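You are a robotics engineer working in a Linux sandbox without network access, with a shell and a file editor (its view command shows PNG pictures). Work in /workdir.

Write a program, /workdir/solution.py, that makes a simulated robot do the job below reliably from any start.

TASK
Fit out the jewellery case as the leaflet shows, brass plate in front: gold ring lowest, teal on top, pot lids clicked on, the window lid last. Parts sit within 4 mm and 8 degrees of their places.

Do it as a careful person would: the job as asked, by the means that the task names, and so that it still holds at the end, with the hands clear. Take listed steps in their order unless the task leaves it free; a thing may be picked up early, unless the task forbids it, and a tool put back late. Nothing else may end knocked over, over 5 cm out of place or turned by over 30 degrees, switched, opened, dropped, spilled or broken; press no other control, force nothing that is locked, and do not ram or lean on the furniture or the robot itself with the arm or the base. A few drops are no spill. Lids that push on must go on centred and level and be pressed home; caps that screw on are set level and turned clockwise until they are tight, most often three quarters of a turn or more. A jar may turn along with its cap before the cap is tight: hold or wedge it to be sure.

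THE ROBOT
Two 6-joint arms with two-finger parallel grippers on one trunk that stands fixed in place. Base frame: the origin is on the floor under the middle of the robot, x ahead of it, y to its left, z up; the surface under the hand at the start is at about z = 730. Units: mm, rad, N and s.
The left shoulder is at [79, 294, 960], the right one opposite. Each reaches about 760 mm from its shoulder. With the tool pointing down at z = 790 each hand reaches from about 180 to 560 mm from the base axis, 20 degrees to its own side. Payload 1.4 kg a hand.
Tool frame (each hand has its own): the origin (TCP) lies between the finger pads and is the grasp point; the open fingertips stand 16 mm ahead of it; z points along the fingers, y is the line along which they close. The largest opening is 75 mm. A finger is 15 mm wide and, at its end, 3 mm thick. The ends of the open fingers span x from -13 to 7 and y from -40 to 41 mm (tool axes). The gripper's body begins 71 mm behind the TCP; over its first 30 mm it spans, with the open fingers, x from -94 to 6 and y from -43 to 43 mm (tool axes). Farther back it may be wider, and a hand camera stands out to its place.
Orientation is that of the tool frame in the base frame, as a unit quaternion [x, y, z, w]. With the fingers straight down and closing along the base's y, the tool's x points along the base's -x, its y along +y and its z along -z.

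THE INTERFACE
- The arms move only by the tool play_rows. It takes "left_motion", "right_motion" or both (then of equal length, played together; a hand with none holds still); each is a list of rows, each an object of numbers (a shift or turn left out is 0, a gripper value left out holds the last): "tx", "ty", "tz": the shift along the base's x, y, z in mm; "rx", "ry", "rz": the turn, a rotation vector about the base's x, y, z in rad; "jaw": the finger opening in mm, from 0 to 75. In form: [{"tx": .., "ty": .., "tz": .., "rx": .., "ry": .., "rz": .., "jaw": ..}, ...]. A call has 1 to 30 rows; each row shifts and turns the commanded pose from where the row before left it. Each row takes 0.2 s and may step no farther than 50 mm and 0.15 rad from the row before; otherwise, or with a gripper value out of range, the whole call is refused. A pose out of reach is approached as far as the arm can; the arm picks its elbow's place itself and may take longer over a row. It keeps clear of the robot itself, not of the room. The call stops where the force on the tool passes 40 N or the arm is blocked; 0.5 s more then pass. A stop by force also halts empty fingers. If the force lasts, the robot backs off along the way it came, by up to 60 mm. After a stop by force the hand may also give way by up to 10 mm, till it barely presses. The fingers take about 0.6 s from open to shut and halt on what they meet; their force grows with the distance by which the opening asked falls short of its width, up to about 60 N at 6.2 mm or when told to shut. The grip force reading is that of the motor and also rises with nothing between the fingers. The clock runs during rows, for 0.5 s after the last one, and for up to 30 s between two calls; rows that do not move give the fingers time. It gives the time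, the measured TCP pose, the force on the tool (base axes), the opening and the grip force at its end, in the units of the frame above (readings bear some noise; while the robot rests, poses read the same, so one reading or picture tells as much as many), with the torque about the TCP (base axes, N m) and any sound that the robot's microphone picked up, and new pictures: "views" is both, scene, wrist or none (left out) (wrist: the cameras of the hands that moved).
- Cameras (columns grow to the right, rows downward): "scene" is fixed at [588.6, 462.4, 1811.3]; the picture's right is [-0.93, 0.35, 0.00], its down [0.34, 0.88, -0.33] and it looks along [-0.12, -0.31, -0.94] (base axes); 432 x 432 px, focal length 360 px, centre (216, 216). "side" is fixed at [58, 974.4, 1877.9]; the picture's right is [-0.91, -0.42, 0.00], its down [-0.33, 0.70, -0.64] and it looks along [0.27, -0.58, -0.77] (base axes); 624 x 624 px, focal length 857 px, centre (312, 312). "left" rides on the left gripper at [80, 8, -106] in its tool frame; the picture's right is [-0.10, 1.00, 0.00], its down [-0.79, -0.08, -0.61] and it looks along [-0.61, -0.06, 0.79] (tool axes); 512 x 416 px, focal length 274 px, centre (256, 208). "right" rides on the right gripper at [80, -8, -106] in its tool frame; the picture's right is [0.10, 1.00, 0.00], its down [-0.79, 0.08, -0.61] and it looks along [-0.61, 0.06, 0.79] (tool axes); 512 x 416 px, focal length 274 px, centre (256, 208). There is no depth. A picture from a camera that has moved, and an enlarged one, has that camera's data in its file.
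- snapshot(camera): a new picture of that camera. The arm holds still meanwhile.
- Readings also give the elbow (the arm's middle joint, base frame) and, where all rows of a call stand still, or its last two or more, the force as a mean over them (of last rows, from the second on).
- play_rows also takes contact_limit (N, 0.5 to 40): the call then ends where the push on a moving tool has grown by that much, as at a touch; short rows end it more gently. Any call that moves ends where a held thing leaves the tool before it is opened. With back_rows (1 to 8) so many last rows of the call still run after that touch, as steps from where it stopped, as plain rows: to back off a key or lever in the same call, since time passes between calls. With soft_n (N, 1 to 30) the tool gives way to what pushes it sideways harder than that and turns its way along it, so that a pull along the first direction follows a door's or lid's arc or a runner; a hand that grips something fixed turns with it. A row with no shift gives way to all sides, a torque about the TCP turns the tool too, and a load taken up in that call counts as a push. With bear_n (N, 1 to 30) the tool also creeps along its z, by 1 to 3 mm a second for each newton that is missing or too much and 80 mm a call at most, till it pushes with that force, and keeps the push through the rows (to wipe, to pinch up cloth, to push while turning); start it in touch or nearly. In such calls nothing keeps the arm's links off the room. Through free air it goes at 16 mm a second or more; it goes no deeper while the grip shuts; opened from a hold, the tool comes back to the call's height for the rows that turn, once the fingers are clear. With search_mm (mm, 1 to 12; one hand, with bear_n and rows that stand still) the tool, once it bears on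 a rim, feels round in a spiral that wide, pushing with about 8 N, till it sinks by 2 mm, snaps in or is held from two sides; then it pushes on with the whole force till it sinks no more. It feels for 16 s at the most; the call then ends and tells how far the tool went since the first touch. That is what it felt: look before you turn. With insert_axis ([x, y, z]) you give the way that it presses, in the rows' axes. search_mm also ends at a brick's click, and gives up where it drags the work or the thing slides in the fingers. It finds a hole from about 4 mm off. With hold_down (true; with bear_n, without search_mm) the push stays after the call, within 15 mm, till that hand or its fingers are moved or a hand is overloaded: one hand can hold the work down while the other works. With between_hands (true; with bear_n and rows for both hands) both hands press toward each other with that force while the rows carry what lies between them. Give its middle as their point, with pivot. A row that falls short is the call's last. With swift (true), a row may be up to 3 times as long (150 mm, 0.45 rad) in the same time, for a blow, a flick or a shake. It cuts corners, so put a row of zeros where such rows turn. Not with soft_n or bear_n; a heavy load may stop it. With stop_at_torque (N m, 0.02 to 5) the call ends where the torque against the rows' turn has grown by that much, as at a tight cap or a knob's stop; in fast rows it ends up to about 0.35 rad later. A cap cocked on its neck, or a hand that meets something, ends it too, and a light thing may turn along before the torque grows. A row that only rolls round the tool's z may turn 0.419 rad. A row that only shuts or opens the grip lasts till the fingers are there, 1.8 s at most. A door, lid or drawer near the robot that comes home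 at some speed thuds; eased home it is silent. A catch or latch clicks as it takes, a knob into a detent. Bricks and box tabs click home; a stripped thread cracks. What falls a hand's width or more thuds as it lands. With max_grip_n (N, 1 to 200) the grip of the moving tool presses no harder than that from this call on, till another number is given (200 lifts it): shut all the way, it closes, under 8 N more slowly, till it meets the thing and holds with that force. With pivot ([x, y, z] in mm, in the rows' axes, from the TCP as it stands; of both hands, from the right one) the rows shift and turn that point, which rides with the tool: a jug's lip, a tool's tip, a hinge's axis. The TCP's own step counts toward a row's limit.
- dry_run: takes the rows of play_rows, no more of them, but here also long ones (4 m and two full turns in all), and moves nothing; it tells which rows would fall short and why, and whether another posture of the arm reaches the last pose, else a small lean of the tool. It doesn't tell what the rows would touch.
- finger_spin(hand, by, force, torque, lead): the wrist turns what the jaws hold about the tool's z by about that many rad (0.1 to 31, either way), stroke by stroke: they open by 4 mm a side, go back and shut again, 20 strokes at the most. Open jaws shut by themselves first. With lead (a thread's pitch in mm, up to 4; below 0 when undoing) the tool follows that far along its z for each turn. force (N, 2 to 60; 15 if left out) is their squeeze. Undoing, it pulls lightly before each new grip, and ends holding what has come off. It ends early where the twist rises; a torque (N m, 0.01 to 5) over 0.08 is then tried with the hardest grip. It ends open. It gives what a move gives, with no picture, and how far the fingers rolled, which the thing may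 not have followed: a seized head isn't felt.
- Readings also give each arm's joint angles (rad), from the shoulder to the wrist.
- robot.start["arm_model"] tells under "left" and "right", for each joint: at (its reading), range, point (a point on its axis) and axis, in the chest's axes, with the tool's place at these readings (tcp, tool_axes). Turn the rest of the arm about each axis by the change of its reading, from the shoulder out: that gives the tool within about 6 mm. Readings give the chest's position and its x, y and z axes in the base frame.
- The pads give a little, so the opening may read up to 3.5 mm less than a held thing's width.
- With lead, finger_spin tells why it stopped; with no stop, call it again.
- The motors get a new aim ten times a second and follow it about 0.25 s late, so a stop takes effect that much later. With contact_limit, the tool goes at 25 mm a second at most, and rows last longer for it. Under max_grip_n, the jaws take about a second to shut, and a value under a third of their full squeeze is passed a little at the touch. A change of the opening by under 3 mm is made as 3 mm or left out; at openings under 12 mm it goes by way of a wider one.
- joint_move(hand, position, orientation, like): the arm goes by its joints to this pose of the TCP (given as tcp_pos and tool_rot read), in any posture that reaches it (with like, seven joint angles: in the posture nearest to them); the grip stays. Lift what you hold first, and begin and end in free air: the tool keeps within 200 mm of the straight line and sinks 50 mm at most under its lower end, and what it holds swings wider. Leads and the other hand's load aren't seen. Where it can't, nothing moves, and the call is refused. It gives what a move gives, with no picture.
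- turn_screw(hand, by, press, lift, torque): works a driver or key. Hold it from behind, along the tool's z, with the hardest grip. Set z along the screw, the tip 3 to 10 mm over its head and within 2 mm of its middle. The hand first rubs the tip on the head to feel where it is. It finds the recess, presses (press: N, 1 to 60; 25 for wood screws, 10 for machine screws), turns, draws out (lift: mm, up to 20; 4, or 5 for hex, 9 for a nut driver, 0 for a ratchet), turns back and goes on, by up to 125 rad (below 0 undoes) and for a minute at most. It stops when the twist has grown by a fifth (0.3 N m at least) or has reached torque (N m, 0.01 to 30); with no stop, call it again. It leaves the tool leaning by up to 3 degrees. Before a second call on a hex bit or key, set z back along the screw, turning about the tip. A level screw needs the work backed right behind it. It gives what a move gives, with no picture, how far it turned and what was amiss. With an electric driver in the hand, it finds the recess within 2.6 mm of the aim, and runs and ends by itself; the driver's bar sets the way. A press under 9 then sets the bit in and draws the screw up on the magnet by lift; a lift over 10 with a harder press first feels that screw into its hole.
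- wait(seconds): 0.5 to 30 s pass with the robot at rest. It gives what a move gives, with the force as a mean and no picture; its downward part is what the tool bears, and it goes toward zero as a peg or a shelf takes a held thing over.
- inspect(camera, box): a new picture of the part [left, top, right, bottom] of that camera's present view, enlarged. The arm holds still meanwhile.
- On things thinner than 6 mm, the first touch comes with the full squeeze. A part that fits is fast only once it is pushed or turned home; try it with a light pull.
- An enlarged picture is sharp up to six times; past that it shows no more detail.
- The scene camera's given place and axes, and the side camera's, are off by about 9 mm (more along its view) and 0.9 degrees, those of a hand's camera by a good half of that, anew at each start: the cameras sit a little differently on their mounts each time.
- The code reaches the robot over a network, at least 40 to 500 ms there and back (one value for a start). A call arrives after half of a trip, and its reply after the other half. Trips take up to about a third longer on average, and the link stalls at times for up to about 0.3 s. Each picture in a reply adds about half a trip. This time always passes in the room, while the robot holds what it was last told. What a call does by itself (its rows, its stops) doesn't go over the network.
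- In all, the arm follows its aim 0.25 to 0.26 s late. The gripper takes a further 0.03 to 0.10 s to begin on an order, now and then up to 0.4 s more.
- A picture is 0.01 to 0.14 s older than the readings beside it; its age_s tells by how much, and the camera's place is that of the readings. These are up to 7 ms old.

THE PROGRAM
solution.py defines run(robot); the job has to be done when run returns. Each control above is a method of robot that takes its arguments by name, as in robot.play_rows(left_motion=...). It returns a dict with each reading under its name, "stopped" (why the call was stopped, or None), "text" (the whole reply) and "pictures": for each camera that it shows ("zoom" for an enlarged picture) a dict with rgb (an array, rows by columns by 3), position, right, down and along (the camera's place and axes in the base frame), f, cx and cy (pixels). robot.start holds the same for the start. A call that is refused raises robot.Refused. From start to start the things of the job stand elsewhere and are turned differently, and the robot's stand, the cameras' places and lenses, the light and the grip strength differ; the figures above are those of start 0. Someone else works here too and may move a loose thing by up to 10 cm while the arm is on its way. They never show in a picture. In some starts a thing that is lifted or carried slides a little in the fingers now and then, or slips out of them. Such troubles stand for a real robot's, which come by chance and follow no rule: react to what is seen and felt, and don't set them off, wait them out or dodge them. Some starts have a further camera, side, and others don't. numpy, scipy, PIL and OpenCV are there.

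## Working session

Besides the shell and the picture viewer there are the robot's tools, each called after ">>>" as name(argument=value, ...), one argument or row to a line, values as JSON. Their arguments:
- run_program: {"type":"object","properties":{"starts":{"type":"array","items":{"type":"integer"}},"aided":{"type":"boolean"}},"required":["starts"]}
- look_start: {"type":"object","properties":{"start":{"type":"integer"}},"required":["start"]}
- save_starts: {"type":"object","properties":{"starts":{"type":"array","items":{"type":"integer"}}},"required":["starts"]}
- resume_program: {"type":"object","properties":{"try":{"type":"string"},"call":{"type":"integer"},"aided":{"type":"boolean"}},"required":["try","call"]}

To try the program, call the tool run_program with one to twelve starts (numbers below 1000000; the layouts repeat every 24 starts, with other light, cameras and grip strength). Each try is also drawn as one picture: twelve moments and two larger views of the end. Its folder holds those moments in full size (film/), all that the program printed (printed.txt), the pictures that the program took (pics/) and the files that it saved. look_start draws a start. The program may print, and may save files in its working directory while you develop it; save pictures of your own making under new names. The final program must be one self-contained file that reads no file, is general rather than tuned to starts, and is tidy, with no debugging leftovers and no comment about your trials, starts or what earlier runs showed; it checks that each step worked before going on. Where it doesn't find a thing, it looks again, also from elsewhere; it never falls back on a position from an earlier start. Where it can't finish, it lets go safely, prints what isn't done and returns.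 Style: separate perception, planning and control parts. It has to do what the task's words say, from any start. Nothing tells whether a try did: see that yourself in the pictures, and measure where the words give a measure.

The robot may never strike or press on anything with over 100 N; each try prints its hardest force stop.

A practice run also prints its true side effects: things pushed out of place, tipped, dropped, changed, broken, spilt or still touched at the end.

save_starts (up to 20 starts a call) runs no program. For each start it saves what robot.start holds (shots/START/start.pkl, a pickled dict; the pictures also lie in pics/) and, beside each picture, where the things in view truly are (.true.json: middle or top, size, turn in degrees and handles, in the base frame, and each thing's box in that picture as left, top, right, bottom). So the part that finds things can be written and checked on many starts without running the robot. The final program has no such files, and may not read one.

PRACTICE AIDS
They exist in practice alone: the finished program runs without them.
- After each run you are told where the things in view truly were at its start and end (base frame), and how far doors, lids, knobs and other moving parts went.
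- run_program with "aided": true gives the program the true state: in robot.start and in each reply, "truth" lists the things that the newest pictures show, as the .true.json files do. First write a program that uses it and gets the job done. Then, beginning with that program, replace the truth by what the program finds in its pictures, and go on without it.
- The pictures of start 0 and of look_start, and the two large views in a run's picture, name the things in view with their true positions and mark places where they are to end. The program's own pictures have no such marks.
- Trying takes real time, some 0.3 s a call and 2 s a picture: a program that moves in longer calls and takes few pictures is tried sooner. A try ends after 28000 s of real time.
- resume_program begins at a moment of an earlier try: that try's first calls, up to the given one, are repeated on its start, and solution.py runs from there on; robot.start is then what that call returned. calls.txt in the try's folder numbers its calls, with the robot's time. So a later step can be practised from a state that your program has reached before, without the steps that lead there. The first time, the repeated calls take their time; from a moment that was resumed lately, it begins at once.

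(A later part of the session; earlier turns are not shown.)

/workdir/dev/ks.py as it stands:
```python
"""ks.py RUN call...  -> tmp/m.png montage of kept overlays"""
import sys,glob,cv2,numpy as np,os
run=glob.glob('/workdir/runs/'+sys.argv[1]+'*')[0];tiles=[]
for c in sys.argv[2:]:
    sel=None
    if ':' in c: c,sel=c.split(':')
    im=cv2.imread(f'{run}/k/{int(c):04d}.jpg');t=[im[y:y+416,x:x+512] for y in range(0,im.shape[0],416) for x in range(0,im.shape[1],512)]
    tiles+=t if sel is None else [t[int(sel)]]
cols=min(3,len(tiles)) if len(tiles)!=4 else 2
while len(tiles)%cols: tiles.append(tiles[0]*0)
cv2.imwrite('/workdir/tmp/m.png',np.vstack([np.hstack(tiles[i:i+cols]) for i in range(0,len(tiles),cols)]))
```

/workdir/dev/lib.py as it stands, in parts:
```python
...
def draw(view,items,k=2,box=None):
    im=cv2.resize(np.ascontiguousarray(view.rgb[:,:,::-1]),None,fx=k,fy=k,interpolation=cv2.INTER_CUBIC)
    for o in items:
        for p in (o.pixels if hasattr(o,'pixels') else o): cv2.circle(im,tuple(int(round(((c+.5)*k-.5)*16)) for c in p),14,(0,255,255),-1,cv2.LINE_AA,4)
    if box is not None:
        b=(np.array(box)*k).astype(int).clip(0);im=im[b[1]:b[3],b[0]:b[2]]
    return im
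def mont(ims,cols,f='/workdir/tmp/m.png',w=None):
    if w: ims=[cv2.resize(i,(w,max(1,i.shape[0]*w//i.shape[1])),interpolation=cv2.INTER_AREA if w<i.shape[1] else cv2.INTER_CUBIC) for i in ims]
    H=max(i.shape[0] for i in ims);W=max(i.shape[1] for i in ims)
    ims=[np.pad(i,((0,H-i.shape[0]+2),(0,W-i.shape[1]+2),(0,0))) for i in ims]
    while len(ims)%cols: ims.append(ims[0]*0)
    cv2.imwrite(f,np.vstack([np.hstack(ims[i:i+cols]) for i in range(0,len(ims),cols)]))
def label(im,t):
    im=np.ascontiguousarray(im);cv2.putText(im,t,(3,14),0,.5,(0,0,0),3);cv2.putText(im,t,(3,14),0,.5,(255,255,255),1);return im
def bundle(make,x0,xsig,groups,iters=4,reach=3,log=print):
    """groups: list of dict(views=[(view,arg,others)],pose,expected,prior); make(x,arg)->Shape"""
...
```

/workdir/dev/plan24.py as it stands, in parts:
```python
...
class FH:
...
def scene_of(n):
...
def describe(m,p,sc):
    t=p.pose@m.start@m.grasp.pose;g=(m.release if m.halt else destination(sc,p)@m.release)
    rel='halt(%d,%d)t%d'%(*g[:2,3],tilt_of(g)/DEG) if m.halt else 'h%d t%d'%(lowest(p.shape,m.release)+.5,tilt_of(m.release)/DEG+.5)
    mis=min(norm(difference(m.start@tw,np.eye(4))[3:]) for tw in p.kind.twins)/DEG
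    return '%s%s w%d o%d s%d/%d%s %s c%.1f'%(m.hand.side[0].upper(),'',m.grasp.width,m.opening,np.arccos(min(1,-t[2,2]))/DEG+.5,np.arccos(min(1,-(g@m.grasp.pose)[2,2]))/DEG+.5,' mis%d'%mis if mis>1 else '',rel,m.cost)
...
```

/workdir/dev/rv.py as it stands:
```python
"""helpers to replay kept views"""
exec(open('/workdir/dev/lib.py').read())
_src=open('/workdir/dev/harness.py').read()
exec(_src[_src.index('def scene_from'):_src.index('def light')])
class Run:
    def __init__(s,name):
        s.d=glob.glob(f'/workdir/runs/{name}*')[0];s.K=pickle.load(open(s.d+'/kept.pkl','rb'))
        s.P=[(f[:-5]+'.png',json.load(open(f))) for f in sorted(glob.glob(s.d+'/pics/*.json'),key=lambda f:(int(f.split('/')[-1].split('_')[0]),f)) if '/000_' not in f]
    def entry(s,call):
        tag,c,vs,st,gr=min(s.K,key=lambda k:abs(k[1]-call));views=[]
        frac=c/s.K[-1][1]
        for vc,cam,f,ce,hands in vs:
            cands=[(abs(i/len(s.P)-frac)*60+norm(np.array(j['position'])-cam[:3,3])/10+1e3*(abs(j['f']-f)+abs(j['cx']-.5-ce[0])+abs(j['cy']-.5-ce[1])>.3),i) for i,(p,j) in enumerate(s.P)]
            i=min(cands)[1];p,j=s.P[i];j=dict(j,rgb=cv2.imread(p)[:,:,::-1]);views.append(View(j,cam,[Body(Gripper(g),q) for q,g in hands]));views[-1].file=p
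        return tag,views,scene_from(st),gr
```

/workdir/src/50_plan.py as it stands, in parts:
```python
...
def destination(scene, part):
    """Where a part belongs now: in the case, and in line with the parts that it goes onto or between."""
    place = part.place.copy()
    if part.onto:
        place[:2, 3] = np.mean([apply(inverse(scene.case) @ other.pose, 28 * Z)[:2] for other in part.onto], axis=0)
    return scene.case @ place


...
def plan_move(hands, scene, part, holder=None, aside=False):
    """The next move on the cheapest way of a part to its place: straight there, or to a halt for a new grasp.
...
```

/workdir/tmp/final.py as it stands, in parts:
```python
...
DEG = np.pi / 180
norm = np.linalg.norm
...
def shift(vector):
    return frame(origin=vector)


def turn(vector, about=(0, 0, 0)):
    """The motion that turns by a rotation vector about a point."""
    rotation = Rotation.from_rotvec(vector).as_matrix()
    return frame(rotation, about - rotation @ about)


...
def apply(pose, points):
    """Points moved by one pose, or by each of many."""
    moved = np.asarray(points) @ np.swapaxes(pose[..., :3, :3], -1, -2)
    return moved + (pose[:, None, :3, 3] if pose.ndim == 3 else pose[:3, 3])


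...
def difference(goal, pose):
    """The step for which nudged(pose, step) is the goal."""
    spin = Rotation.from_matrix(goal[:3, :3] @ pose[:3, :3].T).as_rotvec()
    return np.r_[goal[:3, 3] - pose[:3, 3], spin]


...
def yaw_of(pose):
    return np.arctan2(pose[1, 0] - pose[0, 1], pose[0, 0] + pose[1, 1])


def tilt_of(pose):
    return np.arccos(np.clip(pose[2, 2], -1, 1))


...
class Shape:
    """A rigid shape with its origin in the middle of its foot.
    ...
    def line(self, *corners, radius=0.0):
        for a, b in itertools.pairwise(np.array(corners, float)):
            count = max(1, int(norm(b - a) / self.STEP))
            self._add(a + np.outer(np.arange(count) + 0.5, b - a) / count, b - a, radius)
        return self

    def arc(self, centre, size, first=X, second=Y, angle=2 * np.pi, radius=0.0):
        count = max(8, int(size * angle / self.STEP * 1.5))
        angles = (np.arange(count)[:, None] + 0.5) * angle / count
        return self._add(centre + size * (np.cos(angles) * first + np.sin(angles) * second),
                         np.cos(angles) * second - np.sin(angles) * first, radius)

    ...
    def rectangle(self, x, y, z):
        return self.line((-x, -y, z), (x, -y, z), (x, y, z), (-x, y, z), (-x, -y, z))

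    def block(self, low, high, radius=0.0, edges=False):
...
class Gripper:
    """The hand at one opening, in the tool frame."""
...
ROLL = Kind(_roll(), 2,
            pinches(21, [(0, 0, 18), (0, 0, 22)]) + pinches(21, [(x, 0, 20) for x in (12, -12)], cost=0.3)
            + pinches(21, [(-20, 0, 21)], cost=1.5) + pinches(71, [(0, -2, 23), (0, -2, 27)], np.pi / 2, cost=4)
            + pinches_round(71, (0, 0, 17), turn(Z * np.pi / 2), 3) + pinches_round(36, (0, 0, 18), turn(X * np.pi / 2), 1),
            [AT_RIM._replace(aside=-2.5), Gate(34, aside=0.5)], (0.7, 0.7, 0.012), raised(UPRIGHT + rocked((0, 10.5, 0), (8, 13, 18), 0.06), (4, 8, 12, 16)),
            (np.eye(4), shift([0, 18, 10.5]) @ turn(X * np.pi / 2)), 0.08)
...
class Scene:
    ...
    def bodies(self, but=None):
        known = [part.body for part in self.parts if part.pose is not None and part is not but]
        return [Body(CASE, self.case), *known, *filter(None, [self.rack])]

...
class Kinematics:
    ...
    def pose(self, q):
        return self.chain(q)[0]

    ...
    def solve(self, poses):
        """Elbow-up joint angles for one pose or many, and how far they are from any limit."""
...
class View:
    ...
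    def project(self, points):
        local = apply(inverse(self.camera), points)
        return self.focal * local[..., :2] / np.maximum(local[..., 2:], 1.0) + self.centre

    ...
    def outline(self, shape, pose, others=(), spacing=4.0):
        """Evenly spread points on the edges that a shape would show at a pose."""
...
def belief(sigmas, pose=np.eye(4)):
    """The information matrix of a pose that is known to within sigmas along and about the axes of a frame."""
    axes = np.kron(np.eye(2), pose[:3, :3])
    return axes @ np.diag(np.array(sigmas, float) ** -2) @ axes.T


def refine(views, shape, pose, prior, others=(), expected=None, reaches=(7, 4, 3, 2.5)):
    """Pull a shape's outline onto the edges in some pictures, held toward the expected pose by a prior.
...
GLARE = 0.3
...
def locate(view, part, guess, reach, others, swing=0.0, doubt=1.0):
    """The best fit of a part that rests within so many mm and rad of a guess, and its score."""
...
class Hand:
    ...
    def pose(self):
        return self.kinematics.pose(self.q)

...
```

```bash
cd /workdir; cat > tmp/t.py <<'E'
exec(open('/workdir/dev/plan24.py').read().split("if __name__")[0])
for n in (2,13,17,19,22,20,15,11,1,0):
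    st,sc=scene_of(n);hands=[FH(st,s) for s in('left','right')];p=sc.parts[0];goal=destination(sc,p)
    print(n,sc.case[:2,3],round(yaw_of(sc.case)/DEG),'rack',p.pose[:2,3]);m=plan_move(hands,sc,p);print('  ',describe(m,p,sc),'bend %.2f'%(m.hand.kinematics.solve(goal@m.release@m.grasp.pose)[0][2]-m.hand.kinematics.straight))
    h=hands[0];G=p.kind.grasps
    for ti,(rel,c) in enumerate(p.kind.releases):
        if ti and ti%2: continue
        row=[]
        for off in (0,18,58):
            best=0
            for g in G:
                if abs(abs(apply(g.pose,Gripper.TIP*Z)[0])-off)>3: continue
                if np.arccos(-g.pose[2,2])>.55: continue
                for tw in p.kind.twins:
                  for r in ([rel] if not ti else [rel,p.kind.releases[ti-1][0]]):
                    q,room=h.kinematics.solve(goal@r@tw@g.pose)
                    if room>.03: best=max(best,q[2]-h.kinematics.straight)
            row.append(best)
        print('     tilt',c,np.round(row,2).tolist())
E
python3 tmp/t.py
```

```text
2 [546. 220.] 0 rack [435. 500.]
   L w5 o25 s0/0 h0 t0 c0.4 bend 0.85
     tilt 0.0 [0.87, 0.88, 0.9]
     tilt 2.5 [0.97, 0.97, 0.98]
     tilt 4 [1.02, 1.02, 1.03]
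     tilt 5.5 [1.07, 1.07, 1.07]
     tilt 7 [1.12, 1.12, 1.12]
     tilt 9 [1.19, 1.19, 1.18]
13 [594. 123.] 2 rack [476. 400.]
   L w5 o25 s23/23 h5 t2 c4.7 bend 0.53
     tilt 0.0 [0.39, 0.4, 0.38]
     tilt 2.5 [0.55, 0.56, 0.55]
     tilt 4 [0.63, 0.64, 0.63]
     tilt 5.5 [0.7, 0.7, 0.7]
     tilt 7 [0.76, 0.77, 0.77]
     tilt 9 [0.84, 0.84, 0.85]
17 [595.  88.] -2 rack [493. 371.]
   L w5 o25 s23/24 h20 t7 c8.8 bend 0.56
     tilt 0.0 [0, 0, 0]
     tilt 2.5 [0.28, 0.29, 0.27]
     tilt 4 [0.41, 0.42, 0.41]
     tilt 5.5 [0.51, 0.52, 0.51]
     tilt 7 [0.59, 0.6, 0.6]
     tilt 9 [0.69, 0.69, 0.7]
19 [605. 118.] 0 rack [497. 399.]
   L w5 o25 s23/24 h20 t7 c9.3 bend 0.55
     tilt 0.0 [0, 0, 0]
     tilt 2.5 [0, 0, 0]
     tilt 4 [0.36, 0.36, 0.34]
     tilt 5.5 [0.47, 0.47, 0.46]
     tilt 7 [0.56, 0.56, 0.56]
     tilt 9 [0.66, 0.66, 0.67]
22 [594. 125.] 1 rack [480. 404.]
   L w5 o25 s23/23 h5 t2 c5.5 bend 0.49
     tilt 0.0 [0.33, 0.33, 0.29]
     tilt 2.5 [0.51, 0.51, 0.5]
     tilt 4 [0.59, 0.59, 0.58]
     tilt 5.5 [0.66, 0.67, 0.66]
     tilt 7 [0.73, 0.73, 0.73]
     tilt 9 [0.81, 0.81, 0.82]
20 [545. 180.] 0 rack [435. 460.]
   L w5 o25 s0/0 h0 t0 c0.4 bend 0.81
     tilt 0.0 [0.9, 0.9, 0.91]
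     tilt 2.5 [0.99, 0.99, 1.0]
     tilt 4 [1.03, 1.03, 1.04]
     tilt 5.5 [1.08, 1.08, 1.08]
     tilt 7 [1.12, 1.13, 1.13]
     tilt 9 [1.19, 1.19, 1.19]
15 [497. 216.] 1 rack [380. 493.]
   L w5 o25 s0/0 h0 t0 c0.3 bend 1.10
     tilt 0.0 [1.26, 1.27, 1.28]
     tilt 2.5 [1.33, 1.33, 1.34]
     tilt 4 [1.37, 1.37, 1.38]
     tilt 5.5 [1.41, 1.4, 1.41]
     tilt 7 [1.45, 1.44, 1.45]
     tilt 9 [1.5, 1.5, 1.49]
11 [437. 227.] 0 rack [326. 507.]
   L w5 o25 s0/0 h0 t0 c0.2 bend 1.49
     tilt 0.0 [1.6, 1.6, 1.62]
     tilt 2.5 [1.66, 1.66, 1.67]
     tilt 4 [1.69, 1.69, 1.7]
     tilt 5.5 [1.72, 1.72, 1.73]
     tilt 7 [1.76, 1.76, 1.76]
     tilt 9 [1.8, 1.8, 1.8]
1 [545.  30.] 0 rack [435. 310.]
   L w5 o25 s30/30 h0 t0 c2.2 bend 0.62
     tilt 0.0 [0.82, 0.85, 0.9]
     tilt 2.5 [0.91, 0.94, 0.98]
     tilt 4 [0.95, 0.98, 1.03]
     tilt 5.5 [1.0, 1.03, 1.07]
     tilt 7 [1.04, 1.07, 1.11]
     tilt 9 [1.1, 1.13, 1.17]
0 [540. 170.] 1 rack [425. 448.]
   L w5 o25 s8/8 h0 t0 c0.4 bend 0.71
     tilt 0.0 [0.97, 0.98, 0.97]
     tilt 2.5 [1.05, 1.05, 1.05]
     tilt 4 [1.09, 1.1, 1.09]
     tilt 5.5 [1.14, 1.14, 1.13]
     tilt 7 [1.18, 1.18, 1.18]
     tilt 9 [1.24, 1.24, 1.24]
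```

```bash
cd /workdir; grep -nE "roll|===|TROUBLE|load" runs/034_start111/out.txt | grep -vE "sink|trim" | sed -n '1,200p' | awk '/=== [3-9]/{f=1} f||/find/' | sed -E 's/ +/ /g' | cut -c1-120 | head -70
```

```text
30:28| find ring roll 78 [ 423.6 -202.6 731.6] 2
34:28| find ring roll 76 [221.1 -93.6 743.0] 88
36:28| find ring roll 71 [ 648.6 -174.6 727.8] 4
252:235| === 3 ring post sim 524 real 994 cpu 87
265:252| load 55 259 [ -3.8 -0.4 1.2 -0.3 -53.2 0.1] gap 13.9
268:254| load 63 255 [ 1.5 0.5 -2.6 -0.5 29.1 0.1] gap 13.9
272:260| load 69 261 [ 0.0 0.1 -0.1 -1.7 -1.1 0.3] gap 13.9
283:272| load 67 260 [-0.1 -0.2 0.2 7.1 5.0 -1.4] gap 13.9
292:279| load 69 261 [-0.0 -0.0 -0.0 0.6 -0.5 -0.1] gap 13.9
299:285| load 59 233 [ 0.3 0.2 -1.2 -2.9 -13.3 0.5] gap 13.9
303:291| === 4 ring roll sim 612 real 1131 cpu 95
304:291| plan ring roll R w71 o75 s28/48 halt(293,302)t12 c11.7
305:293| spot ring roll 77 85 [-2.9 -0.1 -1.1 -2.3 2.9 -0.4]
306:296| spot ring roll 72 126 [-0.1 0.1 -2.2 1.0 -0.1 0.1]
312:307| load 72 94 [ 0.4 0.2 -0.4 -2.0 37.5 8.1] gap 69.9
320:319| plan ring roll L w21 o41 s8/14 h0 t13 c1.5
321:322| spot ring roll 59 104 [ 1.3 -3.2 0.5 -8.6 4.3 0.2]
323:322| plan ring roll L w21 o41 s13/14 h0 t13 c1.5
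324:323| spot ring roll 65 97 [-1.4 1.3 0.2 3.4 -1.8 -0.0]
328:326| spot ring roll 42 149 [ 1.1 0.8 5.4 -3.4 0.7 0.3]
335:335| load 46 199 [ 2.2 -0.6 -3.3 37.0 29.7 -3.9] gap 20.0
339:338| load 52 199 [-0.4 -0.3 -0.1 19.2 14.4 -9.7] gap 20.0
347:346| load 51 205 [ -0.3 -0.3 0.0 7.1 -19.7 5.3] gap 20.0
348:346| GATE ring roll 50 try 0 to 37.2: 35.5 35.5 [ -0.9 -4.0 35.5 2.3 -25.8 -12.4]
362:361| load 50 116 [-3.3 -0.1 1.1 -2.3 46.0 7.2] gap 20.0
363:361| GATE ring roll 34 try 0 to 3.2: 7.3 7.3 [ 4.1 -2.5 7.3 -7.8 20.0 6.2]
367:367| load 51 198 [ 4.7 0.2 -0.3 -4.1 19.1 -0.5] gap 20.0
381:382| load 48 112 [-5.9 -0.1 0.6 -0.7 -6.3 1.0] gap 20.0
382:382| GATE ring roll 34 try 1 to 3.2: 8.2 8.2 [ 6.0 -2.4 8.2 11.2 -1.9 0.8]
386:388| load 50 197 [ 6.8 0.1 0.1 -4.1 70.1 7.4] gap 20.0
399:401| load 49 107 [-1.8 0.0 0.6 -4.2 -1.9 3.4] gap 20.0
400:401| GATE ring roll 34 try 2 to 3.2: 8.5 8.5 [ 3.3 -3.3 8.5 4.4 3.3 -1.8]
404:407| load 50 200 [ 2.2 0.0 -0.4 2.3 17.6 -1.4] gap 20.0
418:422| load 52 106 [ -2.1 -0.1 0.2 0.3 -32.4 -1.1] gap 20.0
419:422| GATE ring roll 34 try 3 to 3.2: 8.4 8.4 [ 3.1 -3.5 8.4 6.2 -5.4 -8.3]
423:426| load 49 199 [ 2.0 0.1 -0.3 -1.2 30.0 3.7] gap 20.0
440:444| load 51 112 [-1.2 -0.1 -0.9 3.4 13.5 -7.1] gap 20.0
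441:444| GATE ring roll 34 try 4 to 3.2: 5.2 5.2 [ 4.3 -3.0 5.2 -14.0 59.3 11.0]
451:456| load 51 97 [-0.2 0.0 -1.2 0.5 53.4 -1.0] gap 20.0
452:456| GATE ring roll 0 try 0 to -1.0: 5.7 5.7 [ 3.2 -1.2 5.7 4.3 30.3 9.5]
456:461| load 49 98 [-0.5 -0.0 0.2 -1.2 45.1 2.0] gap 20.0
462:469| load 50 97 [ 0.2 0.0 0.0 -1.1 9.2 -0.8] gap 20.0
463:469| GATE ring roll 0 try 1 to -1.0: 7.8 7.8 [ 6.7 -0.0 7.8 0.7 -24.3 3.3]
467:475| load 49 99 [ 0.2 -0.0 -0.1 -0.5 6.3 1.0] gap 20.0
473:483| load 48 99 [ 0.1 0.0 0.0 -0.7 8.0 0.3] gap 20.0
474:483| GATE ring roll 0 try 2 to -1.0: 7.3 7.3 [ 6.3 0.2 7.3 11.7 -11.8 6.7]
475:483| TROUBLE the ring roll does not go in
477:487| load 37 186 [ 2.9 0.1 -0.0 -5.3 44.2 3.0] gap 20.0
481:493| load 42 197 [ -0.8 0.2 -1.1 -6.4 -50.2 -2.6] gap 20.0
490:503| load 49 191 [ 4.1 0.4 -0.9 -12.8 58.3 16.1] gap 20.0
491:503| GATE ring roll 50 try 0 to 37.2: 40.1 40.1 [-8.0 -2.7 40.1 7.5 18.8 3.6]
505:516| load 50 94 [ -1.8 0.1 0.6 -3.3 -13.1 -1.0] gap 20.0
506:516| GATE ring roll 34 try 0 to 3.2: 5.4 5.4 [ 4.5 -3.7 5.4 -1.6 13.0 4.3]
512:524| load 53 97 [ -1.1 0.0 0.1 -1.3 -15.2 -0.3] gap 20.0
513:524| GATE ring roll 0 try 0 to -1.0: 7.0 7.0 [ 3.7 0.5 7.0 1.0 -42.1 -3.0]
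517:530| load 51 94 [-1.5 -0.0 0.6 -0.6 6.5 -1.7] gap 20.0
524:539| load 49 91 [-1.5 -0.0 0.6 0.5 1.7 -1.5] gap 20.0
525:539| GATE ring roll 0 try 1 to -1.0: 7.4 7.4 [ 6.2 0.3 7.4 12.8 -46.1 10.3]
529:545| load 50 97 [-0.4 -0.0 0.2 1.0 6.2 -1.1] gap 20.0
536:554| load 44 81 [-1.5 -0.1 1.2 -0.9 22.5 5.4] gap 20.0
537:554| GATE ring roll 0 try 2 to -1.0: 7.7 7.7 [ 8.8 0.2 7.7 16.5 -33.0 16.1]
538:554| TROUBLE the ring roll does not go in
539:557| load 40 84 [ 8.7 -0.1 -1.6 -0.6 149.0 15.5] gap 20.0
540:557| replan ring roll L w21 o41 s28/38 h0 t13 c5.7
542:559| load 36 175 [ -0.9 0.2 0.9 -2.4 8.3 -26.7] gap 20.0
546:562| load 36 172 [ 0.1 0.0 -0.3 -1.8 2.7 -0.3] gap 20.0
554:569| load 39 189 [ 0.7 0.2 -2.3 -2.7 -60.6 11.6] gap 20.0
555:569| GATE ring roll 50 try 0 to 37.2: 38.6 38.6 [ -1.9 -4.7 38.6 17.0 -42.6 -20.8]
569:584| load 41 84 [-2.5 -0.0 2.7 -0.6 4.8 1.4] gap 20.0
570:584| GATE ring roll 34 try 0 to 3.2: 8.0 8.0 [ 5.3 -3.2 8.0 -8.9 10.1 11.1]
```

```bash
cd /workdir; python3 dev/ks.py 034_start111 293 296 307 322 326 335:1; cat > tmp/t.py <<'E'
exec(open('/workdir/dev/rv.py').read())
def flipped(pose): return pose@turn(X*np.pi,18*Z)
for run in sys.argv[1:]:
  R=Run(run)
  for k in R.K:
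    if not k[0].split(' ',1)[-1]=='ring roll' or k[0].split()[0] not in('hover','pick'): continue
    tag,views,sc,gr=R.entry(k[1]);v=views[0]
    p=min([p for p in sc.parts if p.kind is ROLL and not p.inside],key=lambda p:norm(v.project(apply(p.pose,15*Z))-v.size/2))
    out=[]
    for pose in p.pose,flipped(p.pose):
        s,f=locate(v,p,pose,6,sc.bodies(but=p),.1,GLARE);out.append('%d n%d %s'%(s*100,f.count,difference(f.pose@shift(18*Z),pose@shift(18*Z))*[1,1,1,57,57,57]))
    print(run,k[1],tag,'tilt %d'%(tilt_of(p.pose)/DEG),' | '.join(out))
E
python3 tmp/t.py 034_start111 034_start109 034_start107 034_start112
```

```text
034_start111 293 hover ring roll tilt 90 76 n87 [ 0.   0.  -0.5 -0.4 -0.5  0. ] | 77 n87 [-0.9  0.2  0.5 -0.9  2.6  0.2]
034_start111 296 pick ring roll tilt 90 72 n127 [ 0.1  0.2  1.1  1.1  1.2 -0.1] | 67 n127 [-1.1  0.8  0.6 -0.7  3.4  0.2]
034_start111 322 hover ring roll tilt 9 61 n115 [ 0.3 -0.1 -0.3 -0.5  0.1  0.2] | 75 n115 [-0.9 -0.1  0.6  0.   0.6  0.3]
034_start111 323 hover ring roll tilt 5 65 n95 [-0.3  0.4  1.   0.7 -0.3 -0.1] | 73 n93 [-0.4  0.8  0.5 -2.3  1.8  0.3]
034_start111 326 pick ring roll tilt 9 41 n147 [-0.3  0.3  0.4  0.  -1.2 -0. ] | 67 n139 [ 1.3 -1.3 -5.2  0.7  0.2  0.2]
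034_start109 348 hover ring roll tilt 10 79 n107 [ 0.1  0.  -0.1 -0.1 -0.  -0. ] | 78 n94 [ 0.4 -0.3 -1.9  2.9  0.6  0.7]
034_start109 351 pick ring roll tilt 10 63 n177 [ 0.  0. -0.  0. -0.  0.] | 69 n158 [ 0.3 -0.3 -3.1  1.2  2.2  0.4]
034_start109 375 hover ring roll tilt 88 68 n33 [ 0.2  3.2  3.6 -0.1  0.6  0.6] | 54 n32 [ 4.3 -1.9  0.4  3.9  0.6  0.8]
034_start109 378 pick ring roll tilt 1 65 n144 [ 0.  0.  0.  0. -0.  0.] | 60 n131 [ 1.5 -1.2 -8.  -1.1  0.5  0.1]
034_start109 436 hover ring roll tilt 88 74 n112 [ 1.6  1.   0.4 -0.8  1.   0.4] | 66 n110 [1.2 2.8 1.2 4.1 1.2 1.3]
034_start109 437 hover ring roll tilt 88 73 n115 [-0.   0.   0.   0.  -0.  -0.1] | 64 n108 [-0.7  1.7  1.   4.6  0.3  0.9]
034_start109 440 pick ring roll tilt 88 69 n151 [-0.3  0.   1.   1.   1.5  0.1] | 46 n149 [-4.6  0.7  6.9  1.5  0.5  0.4]
034_start109 466 hover ring roll tilt 88 83 n84 [-0.1  0.1  0.6  0.5  0.6 -0.1] | 80 n82 [-0.4  0.7  0.9 -1.8  2.4 -0.1]
034_start109 469 pick ring roll tilt 86 74 n120 [-0.1  0.1  0.6  0.7  1.1 -0.2] | 68 n127 [-0.1  0.9 -0.  -3.2 -1.2  0.3]
034_start109 495 hover ring roll tilt 1 0 n0 [-5.8 -5.8 -4.   0.   0.   0. ] | 0 n0 [-5.7 -5.7 -4.   0.   0.   0. ]
034_start109 498 pick ring roll tilt 1 66 n163 [ 0. -0. -0.  0.  0.  0.] | 62 n142 [ 1.9 -1.1 -7.3 -0.5  0.4 -0. ]
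034_start109 623 hover ring roll tilt 1 15 n105 [-6.5  4.2  8.1  1.4  0.2  4.5] | 20 n104 [-6.3  5.   7.2  3.6  1.4  0.1]
034_start109 624 hover ring roll tilt 1 80 n100 [ 0.1  0.1 -0.2 -0.   0.  -0. ] | 66 n89 [ 2.4  1.3 -3.4  3.  -0.2 -0.1]
034_start109 627 pick ring roll tilt 0 57 n159 [ 0.1  0.1 -0.  -0.  -0.   0. ] | 46 n150 [ 2.6  1.6 -6.3  1.4  0.4 -0.3]
034_start109 652 hover ring roll tilt 1 79 n99 [-0.2 -0.1  0.2 -0.1  0.  -0. ] | 60 n96 [ 0.4  0.4 -5.4 -0.9 -0.2  0.1]
034_start109 655 pick ring roll tilt 1 65 n148 [-0.  0.  0.  0.  0.  0.] | 54 n133 [ 3.1  1.3 -8.2 -1.6 -1.1  0.1]
034_start107 284 hover ring roll tilt 1 72 n100 [-0.1  0.1  0.1  0.1 -0.  -0. ] | 62 n104 [ 4.2 -3.6 -6.6 -3.8  0.9  0.1]
034_start107 287 pick ring roll tilt 1 65 n144 [ 0. -0. -0. -0. -0.  0.] | 69 n125 [ 2.  -1.2 -7.9 -0.5  0.   0.2]
034_start107 344 hover ring roll tilt 1 74 n61 [-0.5  1.2  0.8 -0.7  0.6 -1.2] | 57 n75 [-1.2  2.3 -3.5 -3.4  0.3 -0.2]
034_start107 345 hover ring roll tilt 1 72 n45 [ 1.   2.3  2.5 -1.5  0.2 -0.5] | 59 n61 [ 0.4  4.8 -0.9 -4.7 -0.2 -0.3]
034_start107 348 pick ring roll tilt 1 58 n164 [ 0.1  1.7  5.1  0.2  1.  -0.3] | 60 n156 [ 0.3 -0.1 -3.3  0.2  1.4 -0.4]
034_start107 394 hover ring roll tilt 1 68 n101 [ 0.6  0.1 -1.1  0.8 -0.1  0.2] | 69 n97 [ 1.5  0.2 -4.  -0.   0.2 -0.2]
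034_start107 397 pick ring roll tilt 2 60 n168 [ 0.2 -0.1 -0.3 -0.8 -0.1 -0.2] | 66 n134 [ 2.   0.2 -8.   0.5 -0.6 -0. ]
034_start107 420 hover ring roll tilt 1 68 n93 [ 0.1 -0.  -0.2 -0.  -0.  -0. ] | 65 n90 [ 1.1  0.  -4.2 -0.9 -0.5  0.2]
034_start107 423 pick ring roll tilt 2 66 n165 [ 0.  0. -0.  0.  0. -0.] | 64 n138 [ 1.1 -0.1 -7.4 -1.2 -0.9  0.1]
034_start112 305 hover ring roll tilt 2 77 n96 [-0.4  0.1  1.4  1.8  2.   0.2] | 69 n94 [ 3.6 -1.6 -4.5  0.9 -2.   0. ]
034_start112 308 pick ring roll tilt 1 60 n142 [ 0.1 -0.  -0.1  0.1 -0.  -0. ] | 57 n131 [ 4.2 -1.2 -7.7  1.1 -1.1 -0.2]
034_start112 366 hover ring roll tilt 0 72 n79 [ 0.7 -0.2 -0.3  0.1 -0.3  0.2] | 59 n101 [-2.8  1.1 -2.7 -2.8 -6.4  1.2]
034_start112 369 hover ring roll tilt 1 73 n103 [ 2.4  0.5 -2.9  0.2 -2.1  0.1] | 72 n97 [ 3.4  0.4 -7.1 -0.1 -1.6 -0.2]
034_start112 372 pick ring roll tilt 2 68 n167 [ 0.  0. -0. -0.  0. -0.] | 67 n148 [ 0.1  0.  -5.5  0.7 -0.2  0. ]
034_start112 398 hover ring roll tilt 0 76 n88 [-0.  -0.  -0.  -0.   0.1 -0. ] | 74 n86 [-0.1 -0.7 -3.9  0.1  0.1  0.2]
034_start112 401 pick ring roll tilt 1 55 n141 [ 0.  -0.  -0.  -0.  -0.2  0. ] | 64 n128 [ 0.  -1.3 -5.4  0.9  0.2  0.4]
034_start112 489 hover ring roll tilt 1 80 n94 [-0.  -0.1  0.1 -0.   0.   0. ] | 65 n90 [ 2.9  5.1 -5.4  2.6  1.9 -0.3]
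034_start112 490 hover ring roll tilt 1 79 n98 [-3.3 -1.7 -2.9 -0.9 -0.   0.4] | 63 n86 [-2.2  0.3 -6.4  2.9  2.3  0.3]
034_start112 493 pick ring roll tilt 1 62 n135 [-0.4 -0.7  0.2 -0.1  0.1  0. ] | 54 n119 [ 2.3  3.9 -7.4  1.4  0.7 -0.3]
034_start112 519 hover ring roll tilt 0 74 n89 [ 0. -0. -0. -0. -0. -0.] | 75 n87 [-0.1 -0.7 -3.7  0.  -0.2  0.1]
034_start112 522 pick ring roll tilt 1 58 n140 [ 0.  -0.  -0.1 -0.   0.  -0. ] | 65 n129 [-0.1 -1.2 -5.7  1.   0.   0.2][ WARN:0@0.013] global loadsave.cpp:275 findDecoder imread_('/workdir/runs/034_start111/k/0307.jpg'): can't open/read file: check file path/integrity
Traceback (most recent call last):
  File "/workdir/dev/ks.py", line 7, in <module>
    im=cv2.imread(f'{run}/k/{int(c):04d}.jpg');t=[im[y:y+416,x:x+512] for y in range(0,im.shape[0],416) for x in range(0,im.shape[1],512)]
                                                                                       ^^^^^^^^
AttributeError: 'NoneType' object has no attribute 'shape'
```

View /workdir/tmp/m.png

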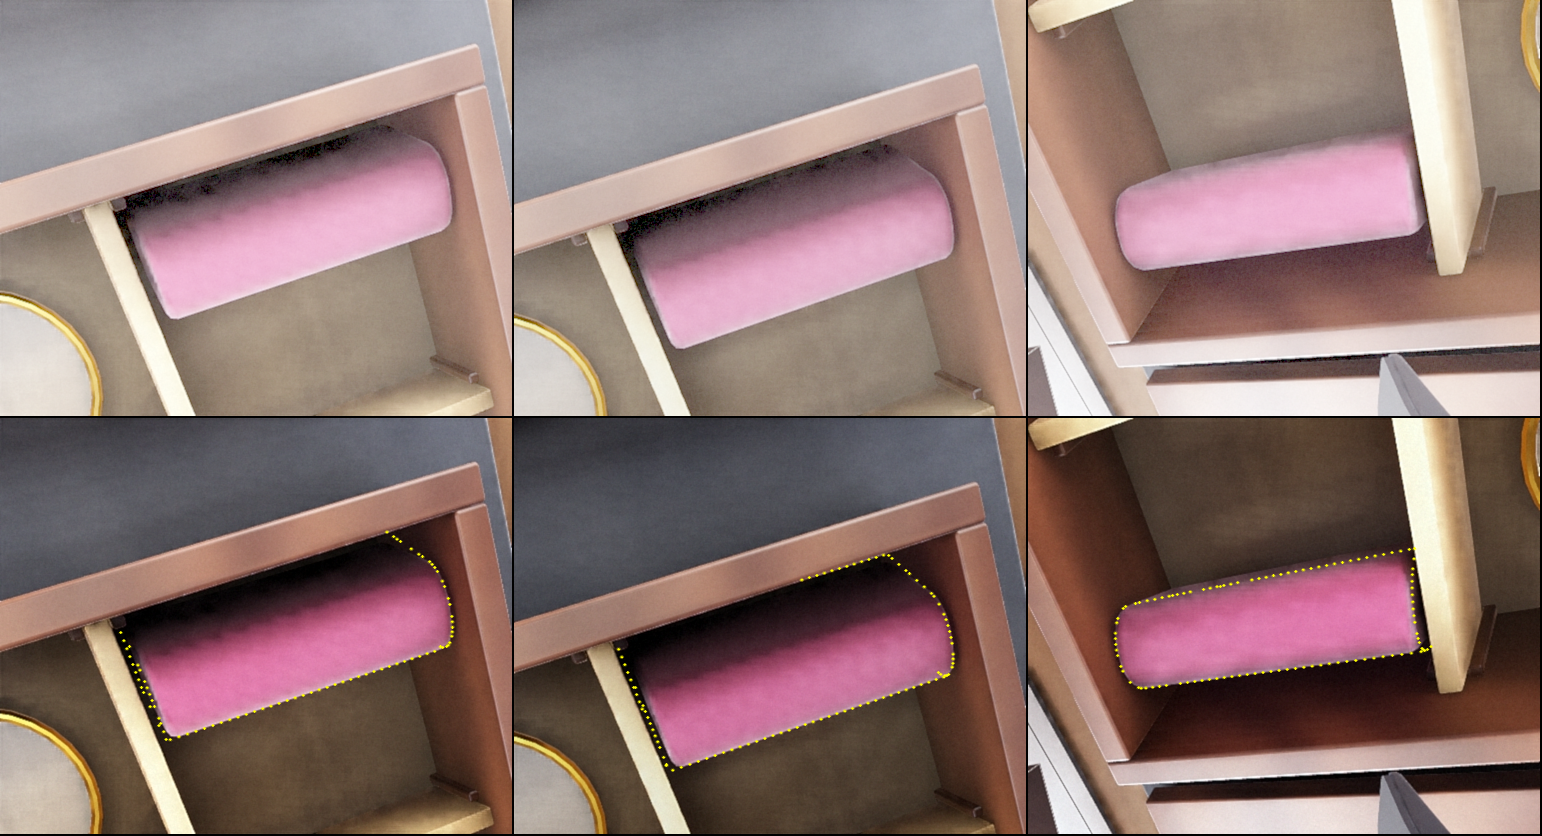

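```bash
cd /workdir; cat > tmp/t.py <<'E'
exec(open('/workdir/dev/rv.py').read())
ims=[]
for run,calls in ('034_start111',(293,296,322,326,335)),('034_start109',(437,440,466,469)):
  R=Run(run)
  for c in calls:
    tag,views,sc,gr=R.entry(c);v=views[0] if len(views)==1 else views[1]
    p=min([p for p in sc.parts if p.kind is ROLL and not p.inside],key=lambda p:norm(v.project(apply(p.pose,15*Z))-v.size/2)+1e3*(tilt_of(p.pose)<1 and run[-1]=='9'))
    px=v.project(apply(p.pose,p.shape.hull));m=(px.min(0)+px.max(0))/2;h=(px.max(0)-px.min(0)).max()/2+12
    k=360/(2*h);v.rgb=(255*(v.rgb/255.)**.7).astype(np.uint8)
    ims.append(label(draw(v,[v.outline(p.shape,p.pose,spacing=18/k)],k=k,box=[*(m-h),*(m+h)]),run[-3:]+' %d'%c))
mont(ims,5,w=300)
E
python3 tmp/t.py
```

```text
(no output)
```

View /workdir/tmp/m.png

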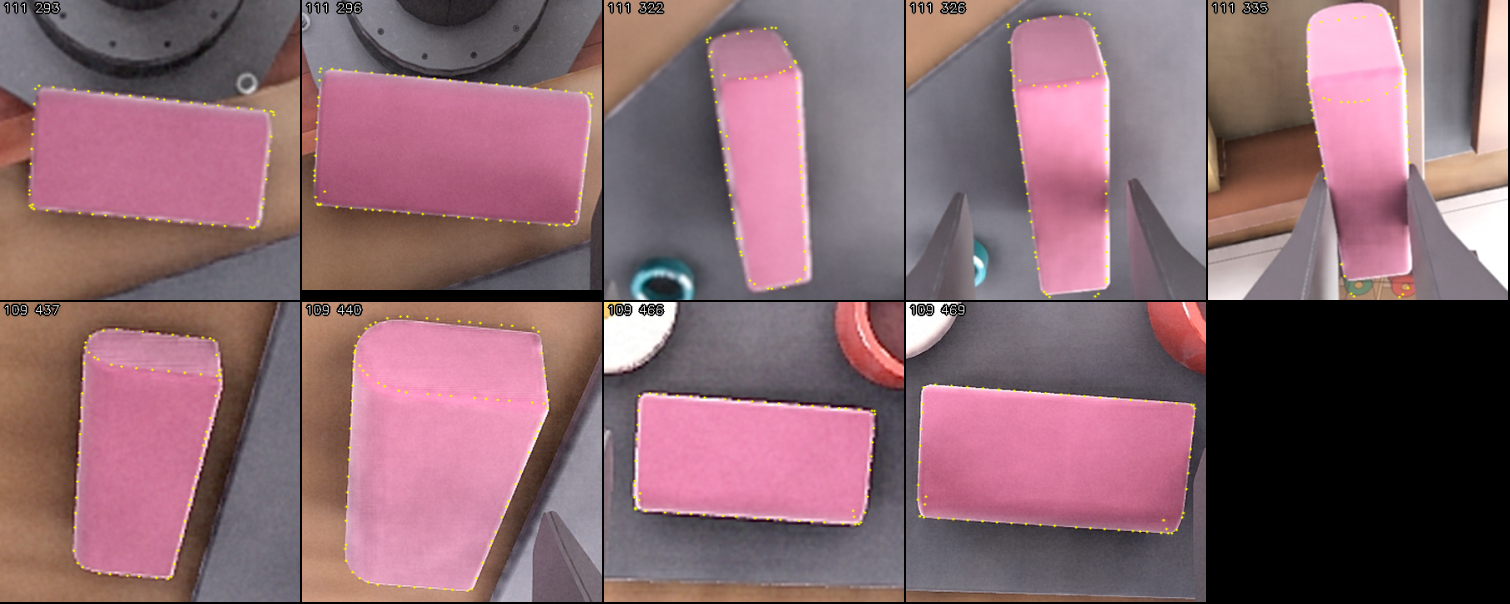

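```bash
cd /workdir; cat > tmp/t.py <<'E'
exec(open('/workdir/dev/rv.py').read())
def mk(x,arg=None):
    L,W,H,r=x;s=Shape().block((-L,-W,0),(L,W,H-r)).block((-L,-W,2),(L,W,H),r)
    s.rectangle(L-.1,W-.1,.1)
    for sg in(1,-1):
        s.line((-L,sg*(W-r),H-r),(L,sg*(W-r),H-r),radius=r)
        for e in(1,-1):
            s.arc(np.array([e*(L-.1),sg*(W-r),H-r]),r-.1,sg*Y,Z,np.pi/2);s.line((e*(L-.1),sg*(W-.1),0),(e*(L-.1),sg*(W-.1),H-r))
        s.line((sg*(L-.1),r-W,H-.1),(sg*(L-.1),W-r,H-.1))
    return s
G=[];ims=[]
for run in '034_start109','034_start107','034_start112','034_start97','034_start116','034_start115':
  R=Run(run)
  for k in R.K:
    if k[0]!='pick ring roll': continue
    tag,views,sc,gr=R.entry(k[1]);v=views[0]
    p=min([p for p in sc.parts if p.kind is ROLL and not p.inside],key=lambda p:norm(v.project(apply(p.pose,15*Z))-v.size/2))
    row=[]
    for r in (10.4,9,8,7,6,5):
        f=refine([v],mk([35.5,10.5,36,r]),p.pose,belief([5,5,5,.05,.05,.1]),reaches=(7,6,4,3,2.5));row.append(round(f.support*100))
    print(run,k[1],round(tilt_of(p.pose)/DEG),row);G.append(row)
    if len(ims)<8 and (tilt_of(p.pose)>1 or len(G)%3==0):
        sh=mk([35.5,10.5,36,7]);f=refine([v],sh,p.pose,belief([5,5,5,.05,.05,.1]),reaches=(7,6,4,3,2.5))
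        px=v.project(apply(p.pose,p.shape.hull));m=(px.min(0)+px.max(0))/2;h=(px.max(0)-px.min(0)).max()/2+12;kk=380/(2*h)
        ims.append(label(draw(v,[v.outline(sh,f.pose,spacing=14/kk)],k=kk,box=[*(m-h),*(m+h)]),run[-3:]+' %d'%k[1]))
print(np.mean(G,0));mont(ims,4,w=380)
E
python3 tmp/t.py
```

```text
034_start109 351 11 [64, 69, 68, 65, 70, 70]
034_start109 378 1 [63, 76, 72, 72, 62, 65]
034_start109 440 88 [76, 73, 64, 66, 66, 63]
034_start109 469 87 [79, 79, 78, 80, 84, 82]
034_start109 498 1 [69, 79, 77, 72, 72, 71]
034_start109 627 1 [61, 74, 70, 66, 66, 59]
034_start109 655 1 [62, 75, 68, 63, 61, 62]
034_start107 287 1 [65, 78, 77, 74, 75, 67]
034_start107 348 1 [59, 59, 69, 68, 64, 63]
034_start107 397 2 [61, 75, 75, 73, 73, 70]
034_start107 423 3 [62, 77, 74, 70, 67, 65]
034_start112 308 1 [60, 80, 78, 77, 73, 70]
034_start112 372 2 [68, 74, 78, 77, 74, 72]
034_start112 401 1 [57, 62, 67, 70, 69, 72]
034_start112 493 1 [65, 75, 71, 74, 70, 69]
034_start112 522 1 [58, 63, 68, 73, 74, 74]
034_start97 335 1 [64, 67, 65, 60, 65, 63]
034_start97 391 4 [56, 60, 58, 57, 54, 66]
034_start97 417 2 [64, 79, 77, 70, 65, 64]
034_start97 469 6 [67, 77, 71, 71, 67, 59]
034_start97 496 2 [67, 81, 78, 70, 69, 67]
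034_start116 283 1 [71, 82, 81, 74, 71, 70]
034_start116 417 2 [67, 64, 64, 61, 62, 62]
034_start116 444 1 [54, 58, 61, 60, 58, 67]
034_start116 506 1 [62, 74, 70, 67, 67, 65]
034_start116 534 3 [53, 67, 69, 58, 58, 62]
034_start115 343 1 [63, 74, 71, 71, 68, 62]
034_start115 368 1 [52, 67, 61, 63, 63, 61]
034_start115 494 1 [62, 74, 68, 69, 68, 63]
034_start115 525 2 [50, 67, 60, 60, 61, 57]
034_start115 587 10 [68, 76, 67, 64, 63, 62]
034_start115 618 1 [61, 80, 79, 71, 63, 60]
[62.8 72.3 70.4 68.3 66.9 65.8]
```

View /workdir/tmp/m.png

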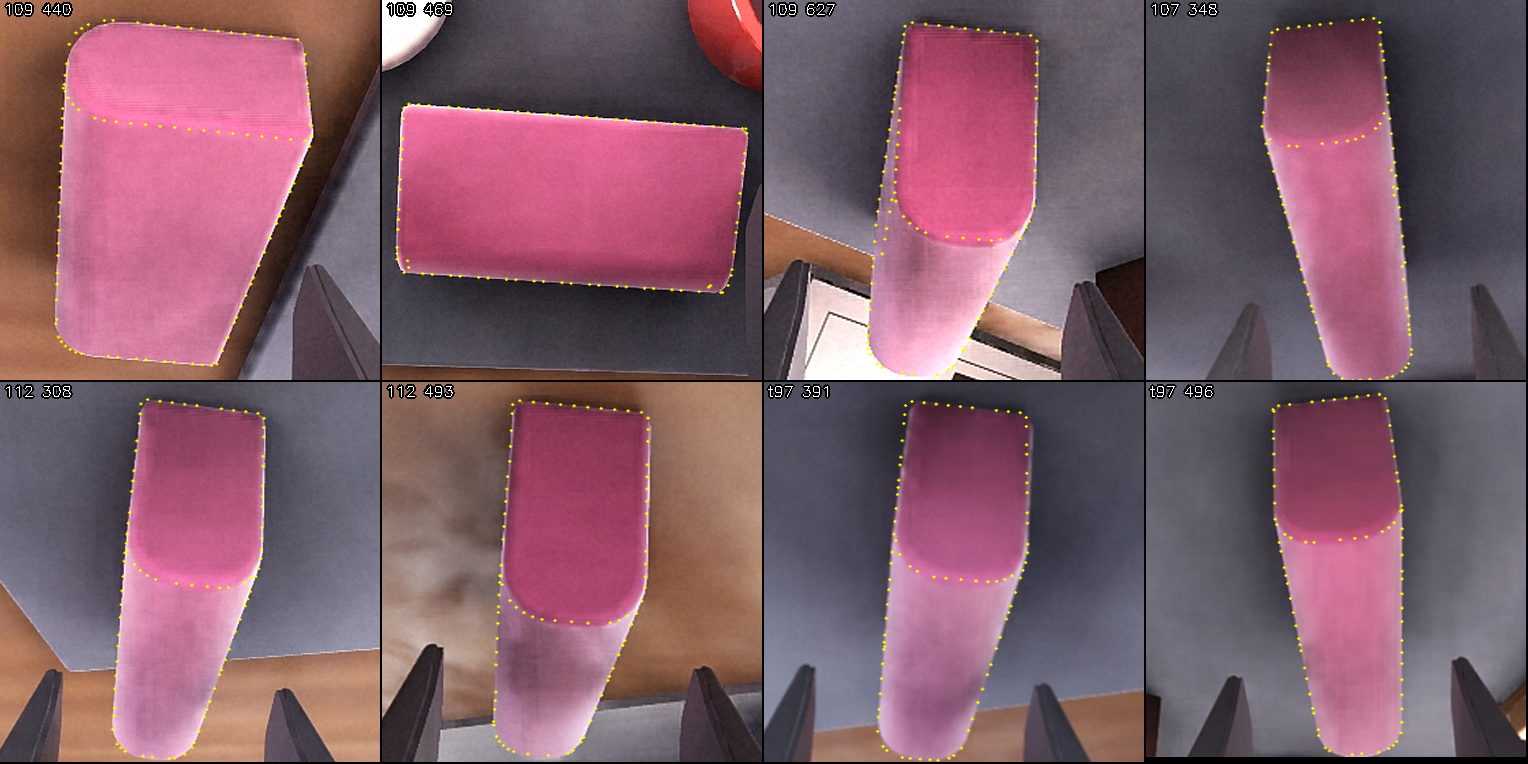

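```bash
cd /workdir; cat > tmp/t.py <<'E'
exec(open('/workdir/dev/rv.py').read())
def mk(x,arg=None):
    L,W,H,r,b=x;s=Shape().block((-35.5,-10.5,0),(35.5,10.5,27)).block((-35.5,-10.5,2),(35.5,10.5,36),9)
    s=Shape();s.blocks=Shape().block((-L,-W,0),(L,W,H-r)).block((-L,-W,2),(L,W,H),r).blocks
    s.STEP=2.03
    s.rectangle(L-.1,W-.1,.1)
    for sg in(1,-1):
        s.line((-L,sg*(W-r),H-r),(L,sg*(W-r),H-r),radius=r)
        for e in(1,-1):
            s.arc(np.array([e*(L-.1),sg*(W-r),H-r]),r-.1,sg*Y,Z,np.pi/2);s.line((e*(L-.1),sg*(W-.1),0),(e*(L-.1),sg*(W-.1),H-r))
        s.line((sg*(L-.1),r-W,H-.1),(sg*(L-.1),W-r,H-.1))
    return s
G=[];x0=[35.5,10.5,36,9,0]
for run in '034_start109','034_start107','034_start112','034_start97','034_start116','034_start115':
  R=Run(run)
  for k in R.K:
    if k[0]!='pick ring roll': continue
    tag,views,sc,gr=R.entry(k[1]);v=views[0]
    p=min([p for p in sc.parts if p.kind is ROLL and not p.inside],key=lambda p:norm(v.project(apply(p.pose,15*Z))-v.size/2))
    f=refine([v],mk(x0),p.pose,belief([5,5,5,.05,.05,.1]),reaches=(7,6,4,3,2.5))
    G.append(dict(views=[(v,None,[])],pose=f.pose,expected=f.pose,prior=belief([9,9,9,.1,.1,.1])))
np.set_printoptions(precision=2)
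bundle(mk,x0,[.001,1,2,2,1],G,iters=6,reach=[5,4,4,3,3,3])
E
python3 tmp/t.py
```

```text
0 rms 0.56 w 0.86 [35.5  10.54 36.27  9.18  0.  ]
1 rms 0.445 w 0.85 [35.5  10.57 36.37  9.24  0.  ]
2 rms 0.442 w 0.85 [35.5  10.58 36.42  9.27  0.  ]
3 rms 0.391 w 0.81 [35.5  10.61 36.45  9.27  0.  ]
4 rms 0.383 w 0.81 [35.5  10.62 36.47  9.29  0.  ]
5 rms 0.379 w 0.82 [35.5  10.63 36.5   9.29  0.  ]
sd [0.   0.02 0.08 0.04 1.  ]
```

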